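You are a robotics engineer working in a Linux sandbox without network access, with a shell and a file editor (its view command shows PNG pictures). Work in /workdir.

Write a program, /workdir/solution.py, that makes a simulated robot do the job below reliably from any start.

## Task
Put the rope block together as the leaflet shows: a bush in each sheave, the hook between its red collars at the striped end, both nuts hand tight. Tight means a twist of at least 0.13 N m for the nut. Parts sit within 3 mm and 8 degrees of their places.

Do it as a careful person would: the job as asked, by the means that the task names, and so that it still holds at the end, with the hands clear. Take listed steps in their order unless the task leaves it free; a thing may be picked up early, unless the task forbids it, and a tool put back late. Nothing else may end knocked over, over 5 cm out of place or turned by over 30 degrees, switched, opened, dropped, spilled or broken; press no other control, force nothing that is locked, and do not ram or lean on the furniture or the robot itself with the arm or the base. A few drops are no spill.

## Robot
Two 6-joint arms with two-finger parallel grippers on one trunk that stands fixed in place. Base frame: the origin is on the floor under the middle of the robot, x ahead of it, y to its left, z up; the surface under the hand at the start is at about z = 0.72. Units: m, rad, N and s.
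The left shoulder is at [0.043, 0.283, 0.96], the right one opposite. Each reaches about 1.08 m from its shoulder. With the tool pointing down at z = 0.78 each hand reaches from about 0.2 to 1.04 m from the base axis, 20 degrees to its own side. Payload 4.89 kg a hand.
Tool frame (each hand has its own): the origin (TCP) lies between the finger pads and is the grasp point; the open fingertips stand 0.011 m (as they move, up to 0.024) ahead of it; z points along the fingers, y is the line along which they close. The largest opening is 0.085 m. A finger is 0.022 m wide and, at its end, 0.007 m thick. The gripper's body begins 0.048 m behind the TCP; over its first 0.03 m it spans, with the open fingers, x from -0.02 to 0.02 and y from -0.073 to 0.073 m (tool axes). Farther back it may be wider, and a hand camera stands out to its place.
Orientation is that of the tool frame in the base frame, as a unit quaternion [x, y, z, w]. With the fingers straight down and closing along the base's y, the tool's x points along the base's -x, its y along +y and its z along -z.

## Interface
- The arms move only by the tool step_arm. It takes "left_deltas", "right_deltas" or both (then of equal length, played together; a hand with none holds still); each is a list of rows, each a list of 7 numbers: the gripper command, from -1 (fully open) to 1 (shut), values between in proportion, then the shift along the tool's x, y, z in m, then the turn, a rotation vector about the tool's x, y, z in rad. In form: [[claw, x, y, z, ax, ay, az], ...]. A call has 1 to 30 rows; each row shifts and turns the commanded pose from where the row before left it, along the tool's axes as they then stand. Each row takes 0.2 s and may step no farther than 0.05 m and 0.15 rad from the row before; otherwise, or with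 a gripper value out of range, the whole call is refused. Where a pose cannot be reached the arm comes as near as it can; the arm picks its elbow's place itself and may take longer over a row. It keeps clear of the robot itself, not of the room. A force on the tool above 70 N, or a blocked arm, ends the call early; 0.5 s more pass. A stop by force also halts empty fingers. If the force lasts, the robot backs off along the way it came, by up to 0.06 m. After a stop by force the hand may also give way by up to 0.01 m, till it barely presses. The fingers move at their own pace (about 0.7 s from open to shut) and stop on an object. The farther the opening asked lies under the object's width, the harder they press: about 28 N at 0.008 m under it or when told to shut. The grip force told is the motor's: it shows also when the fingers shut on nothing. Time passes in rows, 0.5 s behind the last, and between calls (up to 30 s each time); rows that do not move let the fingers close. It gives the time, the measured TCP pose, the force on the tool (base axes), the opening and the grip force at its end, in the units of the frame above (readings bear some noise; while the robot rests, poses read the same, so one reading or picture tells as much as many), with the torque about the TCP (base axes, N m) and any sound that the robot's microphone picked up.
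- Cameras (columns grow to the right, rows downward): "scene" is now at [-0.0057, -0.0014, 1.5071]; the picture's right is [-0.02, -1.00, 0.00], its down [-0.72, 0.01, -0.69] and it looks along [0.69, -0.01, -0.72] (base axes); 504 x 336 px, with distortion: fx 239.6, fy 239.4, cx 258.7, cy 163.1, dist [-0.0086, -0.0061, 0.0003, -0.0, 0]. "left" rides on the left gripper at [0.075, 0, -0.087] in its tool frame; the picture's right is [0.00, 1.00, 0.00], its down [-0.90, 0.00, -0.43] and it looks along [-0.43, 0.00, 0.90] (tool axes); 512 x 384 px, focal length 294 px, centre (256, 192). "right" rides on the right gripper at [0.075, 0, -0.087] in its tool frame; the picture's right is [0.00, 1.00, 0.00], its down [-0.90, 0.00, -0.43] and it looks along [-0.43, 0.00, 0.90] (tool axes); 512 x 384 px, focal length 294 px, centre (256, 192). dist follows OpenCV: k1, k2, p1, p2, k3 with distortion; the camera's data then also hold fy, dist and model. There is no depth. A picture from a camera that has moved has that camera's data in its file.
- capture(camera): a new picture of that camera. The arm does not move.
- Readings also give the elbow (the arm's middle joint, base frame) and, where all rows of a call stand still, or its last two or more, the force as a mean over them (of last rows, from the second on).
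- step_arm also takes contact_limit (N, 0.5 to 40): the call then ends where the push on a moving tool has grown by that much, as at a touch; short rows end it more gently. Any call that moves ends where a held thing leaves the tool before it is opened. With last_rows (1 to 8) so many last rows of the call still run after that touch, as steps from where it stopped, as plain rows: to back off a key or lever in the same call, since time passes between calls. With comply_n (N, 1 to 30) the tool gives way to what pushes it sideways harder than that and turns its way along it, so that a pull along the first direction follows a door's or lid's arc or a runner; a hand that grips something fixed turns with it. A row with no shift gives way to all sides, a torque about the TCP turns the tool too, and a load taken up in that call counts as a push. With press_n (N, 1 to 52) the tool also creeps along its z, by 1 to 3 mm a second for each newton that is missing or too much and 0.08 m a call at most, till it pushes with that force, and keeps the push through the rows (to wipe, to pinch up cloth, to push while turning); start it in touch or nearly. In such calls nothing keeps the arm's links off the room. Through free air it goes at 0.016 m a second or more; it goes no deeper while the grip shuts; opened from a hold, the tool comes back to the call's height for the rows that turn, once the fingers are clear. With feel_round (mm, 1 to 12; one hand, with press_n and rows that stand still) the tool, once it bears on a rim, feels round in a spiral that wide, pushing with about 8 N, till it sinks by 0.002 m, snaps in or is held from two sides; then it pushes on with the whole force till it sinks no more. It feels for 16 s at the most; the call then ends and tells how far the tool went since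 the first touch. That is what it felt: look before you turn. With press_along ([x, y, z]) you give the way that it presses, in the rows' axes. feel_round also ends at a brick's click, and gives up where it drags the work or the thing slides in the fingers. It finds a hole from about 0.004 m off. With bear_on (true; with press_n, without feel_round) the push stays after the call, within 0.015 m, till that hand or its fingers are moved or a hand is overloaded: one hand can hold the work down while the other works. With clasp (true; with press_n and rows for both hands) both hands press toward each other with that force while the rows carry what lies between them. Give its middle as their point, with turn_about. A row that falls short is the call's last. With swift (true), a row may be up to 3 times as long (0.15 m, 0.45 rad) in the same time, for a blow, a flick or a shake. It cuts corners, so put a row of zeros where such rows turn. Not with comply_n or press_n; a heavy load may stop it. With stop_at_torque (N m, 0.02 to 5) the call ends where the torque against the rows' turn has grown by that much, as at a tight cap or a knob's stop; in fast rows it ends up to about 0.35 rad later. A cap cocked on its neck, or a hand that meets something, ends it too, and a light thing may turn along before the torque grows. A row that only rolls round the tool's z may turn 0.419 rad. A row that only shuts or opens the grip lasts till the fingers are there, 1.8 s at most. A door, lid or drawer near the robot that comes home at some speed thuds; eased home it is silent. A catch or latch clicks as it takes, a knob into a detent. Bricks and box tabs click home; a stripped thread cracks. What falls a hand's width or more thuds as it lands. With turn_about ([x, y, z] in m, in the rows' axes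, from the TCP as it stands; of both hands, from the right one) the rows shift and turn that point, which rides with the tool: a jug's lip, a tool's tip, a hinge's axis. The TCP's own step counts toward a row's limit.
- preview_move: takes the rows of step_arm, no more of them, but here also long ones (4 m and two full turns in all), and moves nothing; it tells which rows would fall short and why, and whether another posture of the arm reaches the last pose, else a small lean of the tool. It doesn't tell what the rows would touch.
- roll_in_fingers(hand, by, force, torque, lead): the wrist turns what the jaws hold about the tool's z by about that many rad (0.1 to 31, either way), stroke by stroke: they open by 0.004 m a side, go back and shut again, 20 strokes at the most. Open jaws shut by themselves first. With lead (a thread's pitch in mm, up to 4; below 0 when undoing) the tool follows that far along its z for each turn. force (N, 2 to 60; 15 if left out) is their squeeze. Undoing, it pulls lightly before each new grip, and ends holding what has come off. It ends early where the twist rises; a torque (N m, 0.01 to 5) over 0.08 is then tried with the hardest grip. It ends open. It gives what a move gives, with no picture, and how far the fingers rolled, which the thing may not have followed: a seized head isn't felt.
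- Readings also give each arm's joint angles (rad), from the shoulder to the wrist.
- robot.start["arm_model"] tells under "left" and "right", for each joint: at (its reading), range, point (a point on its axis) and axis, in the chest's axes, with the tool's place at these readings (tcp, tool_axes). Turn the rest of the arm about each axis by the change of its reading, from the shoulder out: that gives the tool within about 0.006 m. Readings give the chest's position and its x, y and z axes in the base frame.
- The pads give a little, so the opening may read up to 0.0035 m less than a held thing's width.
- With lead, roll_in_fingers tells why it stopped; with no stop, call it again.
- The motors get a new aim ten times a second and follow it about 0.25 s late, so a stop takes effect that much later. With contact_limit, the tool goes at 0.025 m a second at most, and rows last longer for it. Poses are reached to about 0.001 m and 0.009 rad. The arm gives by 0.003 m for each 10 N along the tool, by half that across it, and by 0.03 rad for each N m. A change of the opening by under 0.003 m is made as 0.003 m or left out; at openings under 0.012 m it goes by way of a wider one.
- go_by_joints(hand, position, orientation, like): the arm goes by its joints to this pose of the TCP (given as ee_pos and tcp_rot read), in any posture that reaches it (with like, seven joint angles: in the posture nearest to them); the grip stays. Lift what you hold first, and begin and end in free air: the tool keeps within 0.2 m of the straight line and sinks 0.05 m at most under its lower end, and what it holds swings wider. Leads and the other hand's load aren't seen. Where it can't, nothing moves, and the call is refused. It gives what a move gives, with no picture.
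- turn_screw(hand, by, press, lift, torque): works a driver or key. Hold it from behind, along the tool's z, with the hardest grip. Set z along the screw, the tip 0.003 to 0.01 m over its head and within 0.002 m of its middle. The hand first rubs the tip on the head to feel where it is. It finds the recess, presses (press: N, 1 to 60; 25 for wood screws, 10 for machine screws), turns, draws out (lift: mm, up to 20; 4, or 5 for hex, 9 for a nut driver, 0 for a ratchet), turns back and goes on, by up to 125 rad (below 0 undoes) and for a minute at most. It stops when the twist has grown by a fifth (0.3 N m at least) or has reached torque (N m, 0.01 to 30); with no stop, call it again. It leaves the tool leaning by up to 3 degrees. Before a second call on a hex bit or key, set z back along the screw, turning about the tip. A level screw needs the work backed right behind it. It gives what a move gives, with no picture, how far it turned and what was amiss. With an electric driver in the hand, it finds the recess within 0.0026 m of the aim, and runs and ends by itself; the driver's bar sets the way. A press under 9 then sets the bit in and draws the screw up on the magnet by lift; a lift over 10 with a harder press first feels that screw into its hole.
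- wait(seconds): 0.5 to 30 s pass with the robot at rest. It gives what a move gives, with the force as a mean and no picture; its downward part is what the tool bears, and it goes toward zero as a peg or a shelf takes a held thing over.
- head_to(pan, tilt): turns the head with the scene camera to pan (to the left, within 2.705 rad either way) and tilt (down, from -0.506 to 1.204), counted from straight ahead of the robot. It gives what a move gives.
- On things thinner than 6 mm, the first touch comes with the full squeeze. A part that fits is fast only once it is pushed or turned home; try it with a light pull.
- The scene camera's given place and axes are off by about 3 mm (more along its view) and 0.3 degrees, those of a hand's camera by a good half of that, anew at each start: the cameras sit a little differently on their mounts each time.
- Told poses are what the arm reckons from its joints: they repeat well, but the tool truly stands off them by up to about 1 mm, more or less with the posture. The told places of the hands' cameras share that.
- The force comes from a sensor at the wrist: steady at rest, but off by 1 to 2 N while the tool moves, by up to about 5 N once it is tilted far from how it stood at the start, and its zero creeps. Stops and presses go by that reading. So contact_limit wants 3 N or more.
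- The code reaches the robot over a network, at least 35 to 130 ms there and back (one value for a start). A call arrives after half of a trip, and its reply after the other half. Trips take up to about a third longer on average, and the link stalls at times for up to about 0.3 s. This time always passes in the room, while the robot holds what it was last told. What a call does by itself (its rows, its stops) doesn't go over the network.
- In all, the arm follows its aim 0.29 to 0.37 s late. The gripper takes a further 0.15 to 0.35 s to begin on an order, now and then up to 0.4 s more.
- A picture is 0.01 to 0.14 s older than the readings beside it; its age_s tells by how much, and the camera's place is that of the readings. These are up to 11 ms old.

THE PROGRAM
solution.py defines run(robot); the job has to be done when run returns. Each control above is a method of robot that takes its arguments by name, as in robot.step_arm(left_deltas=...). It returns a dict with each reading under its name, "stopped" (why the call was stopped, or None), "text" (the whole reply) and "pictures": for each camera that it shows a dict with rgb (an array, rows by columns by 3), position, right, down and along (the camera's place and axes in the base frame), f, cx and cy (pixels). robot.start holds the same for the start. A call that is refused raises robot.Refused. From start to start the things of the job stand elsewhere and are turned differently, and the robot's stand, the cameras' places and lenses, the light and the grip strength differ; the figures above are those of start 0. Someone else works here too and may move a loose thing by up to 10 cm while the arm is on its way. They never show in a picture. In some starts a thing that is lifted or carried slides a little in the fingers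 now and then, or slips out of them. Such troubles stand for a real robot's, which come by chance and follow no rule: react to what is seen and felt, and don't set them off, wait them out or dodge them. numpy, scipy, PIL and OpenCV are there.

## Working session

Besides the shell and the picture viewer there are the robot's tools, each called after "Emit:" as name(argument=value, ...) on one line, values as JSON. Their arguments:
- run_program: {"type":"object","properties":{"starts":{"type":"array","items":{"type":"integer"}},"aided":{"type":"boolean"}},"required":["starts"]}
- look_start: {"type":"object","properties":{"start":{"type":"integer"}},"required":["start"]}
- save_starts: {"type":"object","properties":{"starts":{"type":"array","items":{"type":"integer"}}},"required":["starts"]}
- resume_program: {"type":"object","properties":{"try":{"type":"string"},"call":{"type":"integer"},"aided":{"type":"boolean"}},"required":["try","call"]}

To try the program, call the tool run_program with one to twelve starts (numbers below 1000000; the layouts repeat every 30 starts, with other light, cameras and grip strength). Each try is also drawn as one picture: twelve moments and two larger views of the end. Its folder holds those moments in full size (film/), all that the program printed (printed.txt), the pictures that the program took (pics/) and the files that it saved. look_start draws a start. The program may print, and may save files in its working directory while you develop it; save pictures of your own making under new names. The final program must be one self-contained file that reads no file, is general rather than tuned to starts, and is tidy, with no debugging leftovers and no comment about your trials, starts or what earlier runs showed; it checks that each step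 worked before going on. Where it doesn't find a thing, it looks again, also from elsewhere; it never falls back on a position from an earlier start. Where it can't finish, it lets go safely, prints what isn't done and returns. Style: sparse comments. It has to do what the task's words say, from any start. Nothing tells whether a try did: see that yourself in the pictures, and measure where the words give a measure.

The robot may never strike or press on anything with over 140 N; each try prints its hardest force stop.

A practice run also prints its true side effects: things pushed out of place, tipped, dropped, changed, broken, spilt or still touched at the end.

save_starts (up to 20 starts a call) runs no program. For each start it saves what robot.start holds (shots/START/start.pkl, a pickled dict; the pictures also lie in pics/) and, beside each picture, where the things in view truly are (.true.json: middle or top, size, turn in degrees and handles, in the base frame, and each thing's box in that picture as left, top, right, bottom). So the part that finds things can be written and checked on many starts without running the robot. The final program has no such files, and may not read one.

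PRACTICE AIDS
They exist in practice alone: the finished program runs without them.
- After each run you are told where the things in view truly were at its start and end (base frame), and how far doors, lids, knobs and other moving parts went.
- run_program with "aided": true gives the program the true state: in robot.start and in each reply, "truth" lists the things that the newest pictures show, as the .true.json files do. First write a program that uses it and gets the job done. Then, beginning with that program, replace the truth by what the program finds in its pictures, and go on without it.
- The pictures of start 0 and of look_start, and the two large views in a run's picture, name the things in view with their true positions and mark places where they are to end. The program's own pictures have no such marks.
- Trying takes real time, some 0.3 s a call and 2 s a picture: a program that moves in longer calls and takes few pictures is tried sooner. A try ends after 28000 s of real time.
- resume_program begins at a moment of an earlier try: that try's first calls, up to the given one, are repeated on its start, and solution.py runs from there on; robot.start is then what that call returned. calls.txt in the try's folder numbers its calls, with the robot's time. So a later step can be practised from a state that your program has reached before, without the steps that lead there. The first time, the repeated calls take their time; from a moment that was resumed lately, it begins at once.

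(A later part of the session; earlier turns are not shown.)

```bash
cd /workdir/dev && wc -l p*.py dbg.py && cat build.sh && cat p1_shapes.py
```

```text
  275 p1_shapes.py
  316 p2_vision.py
  218 p3_hand.py
  754 p4_task.py
  110 dbg.py
 1673 total
#!/bin/bash
cd /workdir/dev; cat p1_shapes.py p2_vision.py p3_hand.py p4_task.py "$@" > ../solution.py; python3 -c "import ast;ast.parse(open('../solution.py').read())"
"""Assembles the two-sheave rope block in the order of its leaflet."""
import itertools

import cv2
import numpy as np
from scipy import ndimage
from scipy.optimize import least_squares
from scipy.spatial.transform import Rotation

MM = 0.001
UP = np.array([0.0, 0.0, 1.0])


# ---------------------------------------------------------------- poses

def pose(position=(0, 0, 0), yaw=0.0, turn=None):
    T = np.eye(4)
    T[:3, :3] = Rotation.from_rotvec((0, 0, yaw) if turn is None else turn).as_matrix()
    T[:3, 3] = position
    return T


def carry(T, points):
    return np.asarray(points) @ T[:3, :3].T + T[:3, 3]


def shifted(T, by):
    return pose(by) @ T


def at_height(T, z):
    return shifted(T, (z - T[2, 3]) * UP)


def yaw_of(T):
    return np.arctan2(T[1, 0], T[0, 0])


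def tilt_of(T):
    return np.arccos(np.clip(abs(T[2, 2]), 0, 1))


def wrap(angle, period=2 * np.pi):
    return (angle + period / 2) % period - period / 2


def unit(v):
    return v / np.maximum(np.linalg.norm(v, axis=-1, keepdims=True), 1e-12)


def level(xy, z):
    return np.c_[xy, np.zeros(len(xy)) + z]


def apart(A, B):
    return np.linalg.norm(A[:2, 3] - B[:2, 3])


def tool_down(position, yaw=0.0, lean=0.0):
    """Fingers down; at yaw 0 the camera is on the robot's side and looks ahead."""
    return pose(position, yaw) @ np.diag([-1.0, 1, -1, 1]) @ pose(turn=(0, lean, 0))


def tool_yaw(T):
    return np.arctan2(-T[0, 1], T[1, 1])


inv = np.linalg.inv


# ---------------------------------------------------------------- the parts

class Shape:
    """A flat part in its own frame: bars (x0, x1, radius) less bores (x, radius), in mm."""

    def __init__(self, name, colour, height, bars, bores=(), period=0.0, rings=(), bevel=0.0, chamfer=0.0):
        self.name, self.colour, self.period = name, colour, period
        self.height, self.bevel, self.chamfer = height * MM, bevel * MM, chamfer * MM
        self.bars = np.array(bars, float) * MM
        self.bores = np.array(bores, float).reshape(-1, 2) * MM
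        self.rings = np.array(rings, float) * MM
        self.width = self.pinch = 2 * self.bars[0, 2]
        self.handle = np.eye(4)
        self.pins, self.stripe, self.tube = (), None, None

    def body(self, xy):
        x, y = xy[..., 0], xy[..., 1]
        return np.min([np.hypot(x - np.clip(x, a, b), y) - r for a, b, r in self.bars], axis=0)

    def outside(self, xy):
        """Distance from the outline, below 0 within it."""
        d = self.body(xy)
        if self.tube is not None:
            to_tube = np.linalg.norm(xy[..., None, :] - self.tube[:, :2], axis=-1)
            d = np.minimum(d, (to_tube - self.tube[:, 2]).min(-1))
        return d

    def distance(self, points):
        """Roughly how far points are from the part and from all that is under it."""
        d = np.maximum(self.outside(points[:, :2]), points[:, 2] - self.height)
        for x, r, top in self.pins:
            d = np.minimum(d, np.maximum(np.hypot(points[:, 0] - x, points[:, 1]) - r, points[:, 2] - top))
        return d

    def prepare(self):
        grid = np.stack(np.meshgrid(np.arange(-90, 115, 0.5), np.arange(-50, 50, 0.5)), -1) * MM
        depth = self.outside(grid)
        solid = grid[depth < 0]
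        self.area, self.middle = len(solid) * 0.25 * MM ** 2, np.append(solid.mean(0), 0)
        self.reach = np.linalg.norm(solid, axis=1).max()
        face = depth < -(0.8 * MM if self.area < 1e-3 else 2 * MM)
        for x, r in self.bores:
            face &= np.hypot(grid[..., 0] - x, grid[..., 1]) > r + 0.9 * MM
        if self.stripe is not None:
            face &= np.abs(grid[..., 0] - self.stripe.mean()) > 8 * MM
            self.band = np.array([(self.stripe.mean(), y * MM) for y in range(-12, 13, 6)])
        pick = np.random.default_rng(0).choice
        self.face = pick(grid[face], 120, replace=False)
        self.around = pick(grid[(depth > 4 * MM) & (depth < 8 * MM)], 120, replace=False)
        self.rim, self.normal = self.outline()
        return self

    def outline(self):
        rim, normal = [], []
        for a, b, r in self.bars:
            p, n = circle(0, r)
            p[:, 0] += np.where(n[:, 0] > 0, b, a)
            rim.append(p), normal.append(n)
            for side in (-1, 1):
                x = np.arange(a + MM, b, 1.5 * MM)
                rim.append(np.c_[x, 0 * x + side * r]), normal.append(np.c_[0 * x, 0 * x + side])
        rim, normal = np.vstack(rim), np.vstack(normal)
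        keep = self.outside(rim + 1.5 * MM * normal) > 1.45 * MM
        return rim[keep], normal[keep]

    def edges(self, eye):
        """Points on the edges that a camera at eye can see, with their tangents."""
        points, tangents = [], []

        def add(xy, z, normal):
            points.append(level(xy, z))
            tangents.append(level(normal[:, ::-1] * (-1, 1), 0))

        def add_flanks(x, r, z):
            away = np.arccos(min(1.0, r / max(np.hypot(eye[0] - x, eye[1]), 1e-6)))
            for angle in np.arctan2(eye[1], eye[0] - x) + np.array([-away, away]):
                if away > 1.0:
                    points.append(np.c_[0 * z + x + r * np.cos(angle), 0 * z + r * np.sin(angle), z])
                    tangents.append(np.tile(UP, (len(z), 1)))

        top = self.height - self.bevel
        add(self.rim, top, self.normal)
        facing = (unit(eye - level(self.rim, 0))[:, :2] * self.normal).sum(1) * self.height > 1.2 * MM
        add(self.rim[facing], self.height - top, self.normal[facing])
        for x, r in () if self.pins else self.bores:
            p, n = circle(x, r)
            add(p, self.height - self.chamfer, n)
        for r in self.rings:
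            p, n = circle(0, r)
            add(p, top, n)
        if self.stripe is not None:
            y = np.arange(-14, 15, 2) * MM
            for x in self.stripe:
                add(np.c_[0 * y + x, y], top, np.c_[0 * y + 1, 0 * y])
        if self.tube is not None:
            line = level(self.tube[:, :2], self.height / 2)
            along = unit(np.gradient(line, axis=0))
            across = unit(np.cross(along, eye - line)) * self.tube[:, 2:]
            for side in (-1, 1):
                points.append((line + side * across)[3:-1]), tangents.append(along[3:-1])
        if not self.period and not len(self.rings):
            add_flanks(0, self.width / 2, np.arange(1.5 * MM, self.height - MM, MM))
        points, tangents = [np.vstack(points)], [np.vstack(tangents)]
        free = ~self.hides(points[0], eye, 1.5 * MM, body=False)
        points, tangents = [points[0][free]], [tangents[0][free]]
        for x, r, top in self.pins:
            p, n = circle(x, r - MM)
            add(p, top, n)
            add_flanks(x, r, np.arange(8 * MM, top - 2 * MM, 3 * MM))
        return np.vstack(points), np.vstack(tangents)

    def hides(self, points, eye, margin, body=True):
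        """Which lines of sight from points to the eye pass through this part."""
        hidden = np.zeros(len(points), bool)
        sight = eye - points
        if body:
            rise = np.where(np.abs(sight[:, 2]) < 1e-6, 1e-6, sight[:, 2])
            for z in np.linspace(0, self.height, 3 if self.height < 5 * MM else 7):
                share = (z - points[:, 2]) / rise
                hit = points[:, :2] + share[:, None] * sight[:, :2]
                hidden |= (share > 0.002) & (share < 1) & (self.outside(hit) < margin)
        for x, r, top in self.pins:
            flat = sight[:, :2]
            share = (((x, 0) - points[:, :2]) * flat).sum(1) / np.maximum((flat ** 2).sum(1), 1e-9)
            share = np.clip(share, 0, np.maximum((top - points[:, 2]) / sight[:, 2], 0))
            nearest = points[:, :2] + share[:, None] * flat
            hidden |= (share > 0) & (np.linalg.norm(nearest - (x, 0), axis=1) < r + margin)
        return hidden


class Hexagon(Shape):
    SIDES = np.array([(np.cos(a), np.sin(a)) for a in np.arange(6) * np.pi / 3])

    def body(self, xy):
        return (xy @ self.SIDES.T).max(-1) - self.width / 2

    def outline(self):
        steps = np.linspace(-0.22, 0.22, 6) * self.width
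        rim = [n * self.width / 2 + s * np.array([-n[1], n[0]]) for n in self.SIDES for s in steps]
        return np.array(rim), np.repeat(self.SIDES, len(steps), axis=0)


class Closed(Shape):
    """The back cheek with the front cheek on its pins."""

    def edges(self, eye):
        lift = FRONT_STEP[2] * UP
        points, tangents = FRONT.edges(eye - lift)
        free = ~self.hides(points + lift, eye, 1.5 * MM, body=False)
        own = super().edges(eye)
        return np.vstack([own[0], points[free] + lift]), np.vstack([own[1], tangents[free]])


def circle(x, r):
    count = max(24, int(2 * np.pi * r / (1.5 * MM)) // 4 * 4)
    angles = (np.arange(count) + 0.5) * 2 * np.pi / count
    normal = np.c_[np.cos(angles), np.sin(angles)]
    return normal * r + (x, 0), normal


TURN = 2 * np.pi
PLAIN, AXLE, STRIPED = -50 * MM, 0.0, 66 * MM
PITCH = 1.5 * MM
PIN_TOP = {PLAIN: 60 * MM, AXLE: 48 * MM, STRIPED: 60 * MM}
CHEEK = [(0, 0, 33), (-50, 66, 17)], [(-50, 5.4), (0, 6.4), (66, 5.4)]

BACK = Shape('back cheek', 'blue', 4, *CHEEK, TURN)
CLOSED = Closed('block', 'blue', 4, *CHEEK, TURN)
FRONT = Shape('front cheek', 'blue', 4, *CHEEK, TURN)
PLATE = Shape('middle plate', 'grey', 4, [(0, 0, 33), (-50, 0, 17)], [(-50, 5.4), (0, 6.4)], TURN)
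SHEAVE = Shape('sheave', 'grey', 16, [(0, 0, 28.8)], [(0, 10.45)], rings=(14.5, 22), bevel=0.1, chamfer=1.0)
BUSH = Shape('bush', 'gold', 17, [(0, 0, 9.8)], [(0, 6.35)], bevel=0.8, chamfer=0.8)
SPACER = Shape('spacer', 'black', 17, [(0, 0, 9)], [(0, 5.5)], bevel=0.6, chamfer=0.9)
COLLAR = Shape('collar', 'red', 12, [(0, 0, 12)], [(0, 5.4)], bevel=0.6, chamfer=0.9)
NUT = Hexagon('nut', 'grey', 11, [(0, 0, 8.5)], [(0, 5.2)], TURN / 6)
HOOK = Shape('hook', 'gold', 14, [(0, 0, 14)], [(0, 5.3)], TURN, bevel=0.5, chamfer=0.4)
REST = Shape('plate rest', 'table', 14, [(-68, 68, 30)])

BACK.pins = CLOSED.pins = [(x, 6 * MM if x == AXLE else 5 * MM, top) for x, top in PIN_TOP.items()]
BACK.stripe = FRONT.stripe = np.array([36, 48]) * MM
HOOK_LINE = np.array([
    (12, 0.5, 6), (22, 0, 5.9), (32.2, 1.5, 5.9), (40.5, 6.3, 6.1), (48.4, 12.9, 6.4), (57, 18.9, 6.5),
    (66, 20.9, 6.7), (75.5, 18.9, 6.7), (83.9, 11.5, 6.8), (87.2, 0, 6.9), (84.6, -10.3, 6.8),
    (77.1, -18.2, 5.6), (68, -20.9, 4.6), (60.8, -20.6, 3.9)]) * MM
HOOK.tube = ndimage.zoom(HOOK_LINE, (4, 1), order=1)
HOOK.handle, HOOK.pinch = pose((45.5 * MM, 10.5 * MM, 0), np.radians(38)), 13.5 * MM
NUT.handle = pose(yaw=TURN / 12)
REST_UNDER = {FRONT: pose((-0.001, -0.05, 0), TURN / 4), PLATE: pose((-0.006, 0.05, 0), TURN / 4)}
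for _shape in (BACK, CLOSED, FRONT, PLATE, SHEAVE, BUSH, SPACER, COLLAR, NUT, HOOK, REST):
    _shape.prepare()

# The leaflet's steps: the part, its pin, and the height of its seat over the table.
STEPS = [(shape, pin, seat * MM) for shape, pin, seat in (
    (COLLAR, STRIPED, 4), (SPACER, PLAIN, 4), (BUSH, AXLE, 4),
    (SHEAVE, AXLE, 4), (PLATE, AXLE, 21), (HOOK, STRIPED, 16),
    (COLLAR, STRIPED, 30), (SPACER, PLAIN, 25), (BUSH, AXLE, 25),
    (SHEAVE, AXLE, 25), (FRONT, AXLE, 42), (NUT, PLAIN, 46), (NUT, STRIPED, 46))]
HOOK_STEP, FRONT_STEP, NUT_STEPS = STEPS[5], STEPS[10], STEPS[11:]


def fingertips(gap):
    """How far the fingertips stand ahead of the TCP at this opening."""
    return np.sqrt(0.057 ** 2 - ((gap - 0.0125) / 2) ** 2) - 0.0327
```

```bash
cd /workdir/dev && cat p2_vision.py
```

```text
# ---------------------------------------------------------------- seeing

def ramp(value, low, high):
    return np.clip((value - low) / (high - low), 0, 1)


def sample(image, pixels):
    flat = pixels.reshape(-1, 2).astype(np.float32)
    padded = np.resize(flat, (len(flat) // 1024 + 1, 1024, 2))
    values = cv2.remap(image, padded, None, cv2.INTER_LINEAR)
    return values.reshape(-1, *image.shape[2:])[:len(flat)].reshape(pixels.shape[:-1] + image.shape[2:])


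def told_place(picture):
    axes = np.array([picture[k] for k in ('right', 'down', 'along')], float).T
    return pose(picture['position'], turn=Rotation.from_matrix(axes).as_rotvec())


class Camera:
    """What a hand's camera can see from one place, past its own fingers."""

    def __init__(self, picture, place, tool, gap):
        self.f, self.centre = picture['f'], np.array([picture['cx'], picture['cy']]) - 0.5
        self.size = picture['rgb'].shape[:2]
        self.place, self.eye, self.tool = place, place[:3, 3], tool
        self.open_view = self.past_fingers(gap)

    def project(self, points, place=None):
        place = self.place if place is None else place
        q = (points - place[:3, 3]) @ place[:3, :3]
        return self.centre + self.f * q[..., :2] / np.maximum(q[..., 2:], 0.01)

    def onto(self, pixels, z):
        xy = (np.asarray(pixels, float) - self.centre) / self.f
        ray = np.concatenate([xy, np.ones_like(xy[..., :1])], -1) @ self.place[:3, :3].T
        return self.eye + ray * (z - self.eye[2]) / np.minimum(ray[..., 2:], -0.05)

    def past_fingers(self, gap):
        mask = np.ones(self.size, np.uint8)
        inner, tip = gap / 2, fingertips(gap)
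        solids = [[(11, inner, tip), (11, inner + 8 * MM, tip), (11, inner, tip - 0.04),
                   (8, inner + 0.015, tip - 0.01), (8, inner + 0.016, tip - 0.04)],
                  [(14, inner, tip - 0.04), (12, inner + 0.03, tip - 0.04),
                   (19, min(inner, 0.014), -0.06), (19, 0.075, -0.06), (12, 0.075, -0.045)]]
        for side in (-1, 1):
            for solid in solids:
                corners = [(s * x * MM, side * y, z) for x, y, z in solid for s in (-1, 1)]
                pixels = self.project(carry(self.tool, corners))
                cv2.fillConvexPoly(mask, cv2.convexHull(np.round(pixels).astype(np.int32)), 0)
        mask = cv2.erode(mask, np.ones((7, 7), np.uint8))
        mask[:3] = mask[-10:] = mask[:, :3] = mask[:, -3:] = 0
        return mask.astype(np.float32)

    def visible(self, points, others=()):
        seen = sample(self.open_view, self.project(points)) > 0.99
        for shape, T in others:
            back = inv(T)
            seen &= ~shape.hides(carry(back, points), carry(back, self.eye), 1.5 * MM)
        return seen

    def edges(self, shape, T, others=()):
        """The model's visible edge points, their normals in the picture, and their share."""
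        points, tangents = shape.edges(carry(inv(T), self.eye))
        seen = self.visible(carry(T, points), others)
        points, tangents = points[seen], tangents[seen]
        along = unit(self.project(carry(T, points + 1e-4 * tangents)) - self.project(carry(T, points)))
        return points, along[:, ::-1] * (1, -1), seen.mean()


class View(Camera):
    """A picture of a hand's camera, with its colours told from the table's."""

    def __init__(self, picture, told, mount, tool, gap, table):
        self.told, self.table = told, table
        super().__init__(picture, told @ mount, tool, gap)
        self.rgb = np.asarray(picture['rgb'], np.float32)
        self.colours = self.classify()
        smooth = cv2.GaussianBlur(self.rgb, (0, 0), 0.6)
        light = smooth.mean(2, keepdims=True)
        self.tones = np.dstack([light, 1.2 * (smooth - light)])
        self.brightness = np.exp(cv2.GaussianBlur(np.log(light[..., 0] + 30), (0, 0), 3))

    def classify(self):
        logs = np.log(cv2.GaussianBlur(self.rgb, (0, 0), 0.8) + 8)
        tone = np.dstack([logs[..., 0] - logs[..., 1], logs[..., 2] - logs[..., 1], logs.mean(2)])
        rows, columns = self.size
        small = tone[2::4, 2::4]
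        floor = self.onto(np.dstack(np.meshgrid(np.arange(2, columns, 4), np.arange(2, rows, 4))),
                          self.table)
        open_view = self.open_view[2::4, 2::4] > 0
        likely = open_view & (np.abs(floor[..., 0] - 0.7) < 0.22) & (np.abs(floor[..., 1]) < 0.46)
        seeds = small[likely if likely.sum() > 500 else open_view][:, :2]
        some = seeds[::max(1, len(seeds) // 300)]
        wood = some[np.argmax((np.abs(some[:, None] - some).sum(2) < 0.05).sum(1))]
        weight = (open_view & (np.abs(small[..., :2] - wood).sum(2) < 0.09)).astype(np.float32)
        overall = small[weight > 0].mean(0)
        local = ((cv2.GaussianBlur(small * weight[..., None], (0, 0), 8) + 0.02 * overall)
                 / (cv2.GaussianBlur(weight, (0, 0), 8)[..., None] + 0.02))
        r, b, light = np.moveaxis(tone - cv2.resize(local, (columns, rows)), 2, 0)
        blue, red = ramp(b - r, 0.45, 0.6), ramp(r + 0.7 * np.minimum(b, 0), 0.2, 0.35)
        maps = {
            'blue': blue,
            'grey': ramp(b - r, 0.08, 0.15) * (1 - blue) * ramp(light, -1.0, -0.75),
            'red': red,
            'gold': ramp(r - b, 0.18, 0.32) * ramp(light, -1.7, -1.3) * (1 - red),
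            'black': ramp(-light, 0.45, 0.75) * ramp(b - r, -0.25, -0.1) * (1 - blue),
            'table': (1 - ramp(np.abs(b - r), 0.08, 0.15)) * ramp(light, -1.0, -0.7)}
        return {name: (value * self.open_view).astype(np.float32) for name, value in maps.items()}

    def contrast(self, pixels, normals):
        along = normals[..., ::-1] * (0.7, -0.7)
        step = sum(sample(self.tones, pixels + 0.7 * normals + s * along)
                   - sample(self.tones, pixels - 0.7 * normals + s * along) for s in (-1, 1))
        return np.linalg.norm(step, axis=-1) / 2

    def nearest_edges(self, pixels, normals, span):
        """For each pixel the best edge along its normal: its offset and its strength."""
        offsets = np.arange(-span - 0.5, span + 0.51, 0.25)
        g = self.contrast(pixels[:, None] + offsets[:, None] * normals[:, None], normals[:, None])
        g = ndimage.gaussian_filter1d(g, 1.2, axis=1) / sample(self.brightness, pixels)[:, None]
        before, at, after = g[:, :-2], g[:, 1:-1], g[:, 2:]
        merit = ((at > before) & (at >= after)) * np.sqrt(at) * np.exp(-(offsets[1:-1] / span) ** 2)
        i, k = np.arange(len(g)), merit.argmax(1)
        bend = np.minimum(before[i, k] - 2 * at[i, k] + after[i, k], -1e-9)
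        offset = offsets[k + 1] + np.clip(0.125 * (before[i, k] - after[i, k]) / bend, -0.2, 0.2)
        return offset, at[i, k] * (merit[i, k] > 0)

    def share(self, colour, xy, z, T, others=()):
        """How much of these points of a part shows this colour; None if few are in view."""
        points = carry(T, level(xy, z))
        points = points[self.visible(points, others)]
        if len(points) < 0.15 * len(xy):
            return None
        return sample(self.colours[colour], self.project(points)).mean()


class Fit:
    """A part's model drawn onto a picture's edges.

    slack: how far the start may be off, along and about the part's own axes.
    """

    def __init__(self, view, shape, start, slack, others=(), spans=(3, 2, 1.5, 1.5)):
        self.view, self.shape, self.others = view, shape, others
        self.T, self.match, self.merit, self.seen = start, 0.0, 0.0, 0.0
        slack, change = np.array(slack, float), np.zeros(6)
        slack[5] *= shape.period > 0

        def moved(c):
            return start @ pose(c[:3] * slack[:3], turn=c[3:] * slack[3:])

        for span in spans:
            points, normals, self.seen = view.edges(shape, moved(change), others)
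            if len(points) < 12:
                return
            pixels = view.project(carry(moved(change), points))
            offset, strength = view.nearest_edges(pixels, normals, span)
            found = pixels + offset[:, None] * normals
            trust = ramp(strength, 0.02, 0.1)

            def misses(c):
                return ((view.project(carry(moved(c), points)) - found) * normals).sum(1)

            for _ in range(3):
                miss = misses(change)
                slope = np.array([misses(change + 1e-3 * e) - miss for e in np.eye(6)]).T / 1e-3
                weight = trust / (1 + (miss / (span / 3)) ** 2)
                change = change - np.linalg.solve(slope.T * weight @ slope + np.eye(6),
                                                  slope.T * weight @ miss + change)
        self.T = moved(change)
        close = (np.abs(misses(change)) < 1.0) * trust
        self.match = close.mean()
        self.merit = (np.exp(-(misses(change) / 0.6) ** 2) * trust).mean()
        self.pairs = points, found, normals, close

    def colour(self):
        shape = self.shape
        return self.view.share(shape.colour, shape.face, shape.height, self.T, self.others) or 0.0


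def search(view, shape, starts, radius, others=(), axes=((1, 0, 0), (0, 1, 0))):
    """The shift of one of these poses whose edges fall best on the picture's."""
    best, best_score = starts[0], -1.0
    step = max(0.9 * np.linalg.norm(starts[0][:3, 3] - view.eye) / view.f, radius / 12)
    line = np.arange(-round(radius / step), round(radius / step) + 1) * step
    shifts = np.dstack(np.meshgrid(line, line)).reshape(-1, 2) @ np.array(axes, float)
    for T in starts:
        points, normals, _ = view.edges(shape, T, others)
        if len(points) < 12:
            continue
        thin = slice(None, None, 1 + len(points) // 130)
        pixels = view.project(carry(T, points[thin]) + shifts[:, None])
        strength = view.contrast(pixels, normals[thin]) / np.maximum(sample(view.brightness, pixels), 30)
        scores = np.minimum(strength, 0.2).mean(1)
        if scores.max() > best_score:
            best, best_score = shifted(T, shifts[scores.argmax()]), scores.max()
    return best


def by_colour(view, patches, middle, radius):
    """The level pose near middle at which patches (points, colour, weight) best meet their colours."""
    line = np.arange(-radius, radius + MM, 5 * MM)
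    shifts = np.dstack(np.meshgrid(line, line, [0.0])).reshape(-1, 3)
    best, best_score = None, -np.inf
    for yaw in np.arange(0, TURN, TURN / 48):
        T = pose(middle, yaw)
        scores = sum(weight * sample(view.colours[colour], view.project(carry(T, points) + shifts[:, None])).mean(1)
                     for points, colour, weight in patches)
        if scores.max() > best_score:
            best, best_score = shifted(T, shifts[scores.argmax()]), scores.max()
    return best


def long_part(view, shape, middle):
    """The pose of a long part that best covers a blob of its colour."""
    patches = [(shape.face[:60], shape.colour, 1.0), (shape.around[:60], shape.colour, -1.0)]
    if shape.stripe is not None:
        patches.append((shape.band, 'gold', 0.3))
    patches = [(level(xy, 0.7 * shape.height) - shape.middle, *rest) for xy, *rest in patches]
    return by_colour(view, patches, middle, 0.02) @ pose(-shape.middle)


def lying_flat(height=1.0 * MM):
    return 5 * MM, 5 * MM, height, 1e-4, 1e-4, 0.2


def settle(view, shape, T, radius, others=(), spread=0.07, slack=lying_flat()):
    """Fits a part that lies flat within radius of this pose."""
    if not shape.period:
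        turns = [0.0]
    elif shape is NUT:
        turns = np.arange(-3, 3) * TURN / 36
    else:
        turns = np.arange(-round(spread / 0.023), round(spread / 0.023) + 1) * 0.023
    starts = [T @ pose(shape.middle, turn) @ pose(-shape.middle) for turn in turns]
    return Fit(view, shape, search(view, shape, starts, radius, others), slack, others)


def blobs(view, colour, z, least, most):
    """Where patches of this colour lie, if their area on the level z is within bounds."""
    mask = (view.colours[colour] > 0.5).astype(np.uint8)
    mask = cv2.morphologyEx(mask, cv2.MORPH_CLOSE, np.ones((3, 3), np.uint8))
    _, _, stats, centres = cv2.connectedComponentsWithStats(mask)
    for stat, centre in zip(stats[1:], centres[1:]):
        at, right, below = view.onto(centre + np.array([(0, 0), (1, 0), (0, 1)]), z)
        if least < stat[4] * abs(np.cross(right - at, below - at)[2]) < most:
            yield at


def detect(view, shape, others=()):
    """All parts of one kind that lie flat in this view, the best fit first."""
    levels = [view.table + REST.height, view.table] if shape in (FRONT, PLATE) else [view.table]
    most = 1.6 * shape.area + 1.6 * shape.width * shape.height
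    if shape.period == TURN:
        most *= 1.6
    fits = []
    for at in blobs(view, shape.colour, levels[0] + shape.height / 2, 0.25 * shape.area, most):
        if not (0.35 < at[0] < 1.05 and abs(at[1]) < 0.72):
            continue
        if not view.visible(at[None] - UP * shape.height / 2, others)[0]:
            continue
        starts = [pose((at[0], at[1], z)) for z in levels]
        if shape.period == TURN:
            tries = [settle(view, shape, long_part(view, shape, T[:3, 3]), 0.014, others, 0.12) for T in starts]
        else:
            tries = [settle(view, shape, T, 6 * MM + 0.1 * shape.width, others) for T in starts]
        fit = max(tries, key=lambda f: f.merit)
        if genuine(fit) and all(apart(fit.T, f.T) > shape.width / 2 for f in fits):
            fits.append(fit)
    return sorted(fits, key=lambda f: -f.match)


def genuine(fit):
    view, shape = fit.view, fit.shape
    if fit.match < 0.6 or fit.seen < 0.6 or fit.colour() < 0.35:
        return False
    on_table = view.share('table', shape.around, view.table - fit.T[2, 3], fit.T,
                          [*fit.others, (shape, fit.T)])
    if on_table is not None and on_table < 0.4:
        return False
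    if shape in (BACK, FRONT):
        pins = pin_share(view, fit.T)
        return pins is not None and (pins > 0.3) == (shape is BACK)
    return True


def pin_share(view, T):
    """How far pins are seen to stand on a cheek at this pose."""
    points = [(x, 0, z) for x, top in PIN_TOP.items() for z in np.linspace(0.6, 0.97, 6) * top]
    points = carry(shifted(T, (0, 0, view.table - T[2, 3])), points)
    points = points[view.visible(points)]
    return sample(view.colours['grey'], view.project(points)).mean() if len(points) > 8 else None


def overlap(a, b):
    """Whether two things, each with a shape and a pose T, claim the same place."""
    if a.shape.area < b.shape.area:
        a, b = b, a
    points = carry(inv(a.T) @ b.T, level(b.shape.face, 0))
    return (a.shape.outside(points[:, :2]) < MM).mean() > 0.4


def detect_all(view, shapes, others=()):
    """The parts of these kinds in a view; of two that claim one place the better is kept."""
    fits = [fit for shape in shapes for fit in detect(view, shape, others)]
    kept = []
    for fit in sorted(fits, key=lambda f: -(f.match * f.colour() + 0.3 * (f.shape.area > 7e-4))):
        if any(overlap(fit, k) for k in kept):
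            continue
        if not view.visible(carry(fit.T, [fit.shape.middle + UP * fit.shape.height]),
                            [(k.shape, k.T) for k in kept if k.shape is BACK])[0]:
            continue
        kept.append(fit)
    return kept
```

```bash
cd /workdir/dev && cat p3_hand.py
```

```text
# ---------------------------------------------------------------- moving

class Trouble(Exception):
    """A step did not go as meant and has to be looked at again."""


def hand_points(gap):
    """Points on the hand's outside in the tool frame."""
    inner, tip = gap / 2, fingertips(gap)
    points = []
    for back, half, thick in ((0, 11, 7.5), (12, 11, 13), (28, 11, 16), (40, 15, 28), (55, 19, 38)):
        points += [(x * half * MM, side * (inner + y * thick * MM), tip - back * MM)
                   for x in (-1, 0, 1) for y in (0, 0.5, 1) for side in (-1, 1)]
    for angle in np.arange(12) * TURN / 12:
        c, s = np.cos(angle), np.sin(angle)
        points += [(0.038 * c, 0.074 * s, -0.07), (0.075 + 0.03 * c, 0.03 * s, -0.078),
                   (0.075 + 0.03 * c, 0.03 * s, -0.11), (0.045 * c, 0.045 * s, -0.15),
                   (0.06 * c, 0.06 * s, -0.23)]
    return np.array(points)


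class Hand:
    WIDEST = 0.085

    def __init__(self, rig, side):
        self.rig, self.side = rig, side
        model = rig.now['arm_model'][side]
        self.shoulder = np.array(model['point'][0]) + rig.now['chest position']
        self.picture = rig.now['pictures'][side]
        self.aim, self.opening = self.tool, self.WIDEST
        self.camera = inv(self.tool) @ told_place(self.picture)
        self.mount, self.calibrated = np.eye(4), False
        self.table = 0.72
        self.around, self.load = None, None
        self.held, self.match = np.eye(4), 0.0

    def reading(self, name):
        return self.rig.now[f'{self.side}_{name}']

    @property
    def tool(self):
        return pose(self.reading('ee_pos'), turn=Rotation.from_quat(self.reading('tcp_rot')).as_rotvec())

    @property
    def gap(self):
        return self.reading('finger_gap')

    def bearing(self, position):
        """The direction of the arm's plane when the tool is at this position."""
        x, y = position[:2] - self.shoulder[:2]
        return np.arctan2(y, x) + np.sign(self.shoulder[1]) * np.arcsin(0.134 / max(np.hypot(x, y), 0.2))

    def twist(self, T):
        """How far the wrist is turned from its middle at this tool pose."""
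        return wrap(tool_yaw(T) - self.bearing(T[:3, 3]))

    def heading(self, T):
        return self.bearing(T[:3, 3]) + self.twist(T)

    def spare(self, T):
        """How much reach is left at this tool pose; below 0 it is out of reach."""
        wrist = carry(T, (0, 0, -0.242)) - self.shoulder
        out = np.sqrt(max(wrist[0] ** 2 + wrist[1] ** 2 - 0.134 ** 2, 0)) - 0.1
        return min(0.8 - np.hypot(out, wrist[2]), 0.3 * (2.85 - abs(self.twist(T))))

    def play(self, rows, **limits):
        claw = float(np.clip(1 - 2 * self.opening / self.WIDEST, -1, 1))
        rows = [[claw, *map(float, row)] for row in rows]
        for i in range(0, len(rows), 30):
            stopped = self.rig.call('step_arm', **{f'{self.side}_deltas': rows[i:i + 30]}, **limits)
            if stopped:
                return stopped
        return None

    def between(self, start, goal, count):
        """Poses on the straight way; the yaw never passes the wrist's end stop."""
        yaws = self.heading(start), self.heading(goal)
        leans = [Rotation.from_matrix((inv(tool_down(T[:3, 3], yaw)) @ T)[:3, :3]).as_rotvec()
                 for T, yaw in zip((start, goal), yaws)]
        return [tool_down(start[:3, 3] + s * (goal[:3, 3] - start[:3, 3]), yaws[0] + s * (yaws[1] - yaws[0]))
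                @ pose(turn=leans[0] + s * (leans[1] - leans[0])) for s in np.linspace(0, 1, count + 1)]

    def move(self, goal, step=0.04, turn_step=0.13, **limits):
        """Goes straight to a pose; tells why it stopped, if it did."""
        start, way = self.aim, goal[:3, 3] - self.aim[:3, 3]
        length = np.linalg.norm(way)
        turn = sum(np.linalg.norm(row[3:]) for row in rows_along(self.between(start, goal, 8)))
        path = self.between(start, goal, int(max(length / step, turn / turn_step)) + 1)
        stopped = self.play(rows_along(path), **limits)
        if stopped and turn < 0.02 and 'contact_limit' in limits:
            self.aim = shifted(start, way * ((self.tool - start)[:3, 3] @ way) / max(length, 1e-6) ** 2)
        elif stopped:
            self.aim = self.tool
        else:
            self.aim = goal
            self.reckon(0.7 if length > 0.05 else 0.0 if limits else 0.3)
        return stopped

    def reckon(self, gain):
        """Draws the pose that the arm is thought to aim at toward the measured one."""
        off = inv(self.aim) @ self.tool
        turn = Rotation.from_matrix(off[:3, :3]).as_rotvec()
        if np.linalg.norm(turn) > 0.03 or np.linalg.norm(off[:3, 3]) > 4 * MM:
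            self.aim = self.tool
        else:
            self.aim = self.aim @ pose(gain * off[:3, 3], turn=0.4 * gain * turn)

    def go(self, goal, step=0.04):
        stopped = self.move(goal, step)
        self.check_load()
        if stopped or np.linalg.norm((self.tool - goal)[:3, 3]) > 0.01:
            raise Trouble(f'the {self.side} hand did not get there ({stopped})')

    def follow(self, path):
        self.play(rows_along([self.aim, *path]))
        self.aim = path[-1]
        self.check_load()

    def lower(self, z, step=4 * MM, force=4.0):
        """Goes down to the height z; True if it touches something on the way."""
        stopped = self.move(shifted(self.aim, (z - self.tool[2, 3]) * UP), step, contact_limit=force)
        self.check_load()
        return stopped is not None

    def home_in(self, goal, lever):
        """Comes down over a pose anew, so that the joints' play is taken up."""
        for _ in range(2):
            shift = (goal - self.tool)[:3, 3] * (1, 1, 0)
            turn = wrap(tool_yaw(goal) - tool_yaw(self.tool))
            if np.hypot(np.linalg.norm(shift), lever * turn) < 0.45 * MM:
                return
            aim = shifted(self.aim @ pose(yaw=-turn * (lever > 0)), shift)
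            self.follow([shifted(aim, rise * MM * UP) for rise in (6, 6, 4, 2, 0)])

    def rest(self):
        """The steady force and torque on the tool."""
        self.play(np.zeros((3, 6)))
        return np.array([*self.reading('wrist_force'), *self.reading('torque')])

    def rub(self, radius, press):
        """Goes down by press, and then once round a small circle."""
        middle = shifted(self.aim, -press * UP)
        ring = [shifted(middle, (radius * np.cos(a), radius * np.sin(a), 0)) for a in np.arange(13) * TURN / 10]
        self.follow([middle, *ring, middle])

    def reach_down(self, goal):
        """Goes over a pose and carefully down to it."""
        if apart(goal, self.tool) > MM or abs(wrap(tool_yaw(goal) - tool_yaw(self.tool))) > 0.01:
            self.go(at_height(goal, self.aim[2, 3]))
        if self.lower(goal[2, 3], 5 * MM, 5.0) and self.tool[2, 3] > goal[2, 3] + 1.5 * MM:
            raise Trouble(f'the {self.side} hand met something on its way down')

    def close_on(self, shape):
        self.open_to(shape.pinch - 9 * MM if shape.pinch > 0.021 else 0.0)
        self.around = shape
        if abs(self.gap + 0.7 * MM - shape.pinch) > 3 * MM:
            raise Trouble(f'the {shape.name} is not between the fingers')

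    def roll(self, by, twist):
        """One stroke on a nut with the hardest grip, ending open; True if it met this twist."""
        stopped = self.rig.call('roll_in_fingers', hand=self.side, by=by, force=60, torque=twist, lead=PITCH / MM)
        self.aim, self.opening, self.load = self.tool, self.gap, None
        return stopped is not None and 'twist' in stopped

    def let_go(self):
        if self.around:
            self.open_to(max(self.gap, self.around.pinch) + 0.012)
        self.load = self.around = None

    def check_load(self):
        if self.load and self.gap < self.load.pinch - 5 * MM:
            name, self.load = self.load.name, None
            raise Trouble(f'the {name} slipped out of the fingers')

    def open_to(self, width):
        width = min(width, self.WIDEST)
        if abs(width - self.opening) > 1e-6:
            self.opening = width
            self.play([np.zeros(6)])

    def look(self):
        self.rig.call('capture', camera=self.side)
        self.picture = self.rig.now['pictures'][self.side]
        # The picture gives the finer axes; only the tool's own position turns true with the wrist.
        tool = told_place(self.picture) @ inv(self.camera)
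        tool[:3, 3] = self.tool[:3, 3]
        return View(self.picture, tool @ self.camera, self.mount, tool, self.gap, self.table)

    def would_see(self, tool):
        return Camera(self.picture, tool @ self.camera @ self.mount, tool, self.gap)

    def facing(self, point, yaw, height, lean=0.0, slope=-0.2):
        """The tool pose whose camera is this high over a point and has it in the upper picture."""
        T = tool_down((0, 0, 0), yaw, lean)
        camera = T @ self.camera
        ray = camera[:3, :3] @ (0, slope, 1)
        return shifted(T, point + ray * height / ray[2] - camera[:3, 3])


def rows_along(path):
    steps = [inv(a) @ b for a, b in zip(path, path[1:])]
    return [np.append(T[:3, 3], Rotation.from_matrix(T[:3, :3]).as_rotvec()) for T in steps]


class Rig:
    def __init__(self, robot):
        self.robot, self.now = robot, dict(robot.start)
        self.hands = [Hand(self, side) for side in ('left', 'right')]

    def call(self, control, **arguments):
        try:
            reply = getattr(self.robot, control)(**arguments)
        except self.robot.Refused as refusal:
            raise Trouble(f'{control} was refused ({refusal})') from refusal
        self.now.update(reply)
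        return reply.get('stopped')
```

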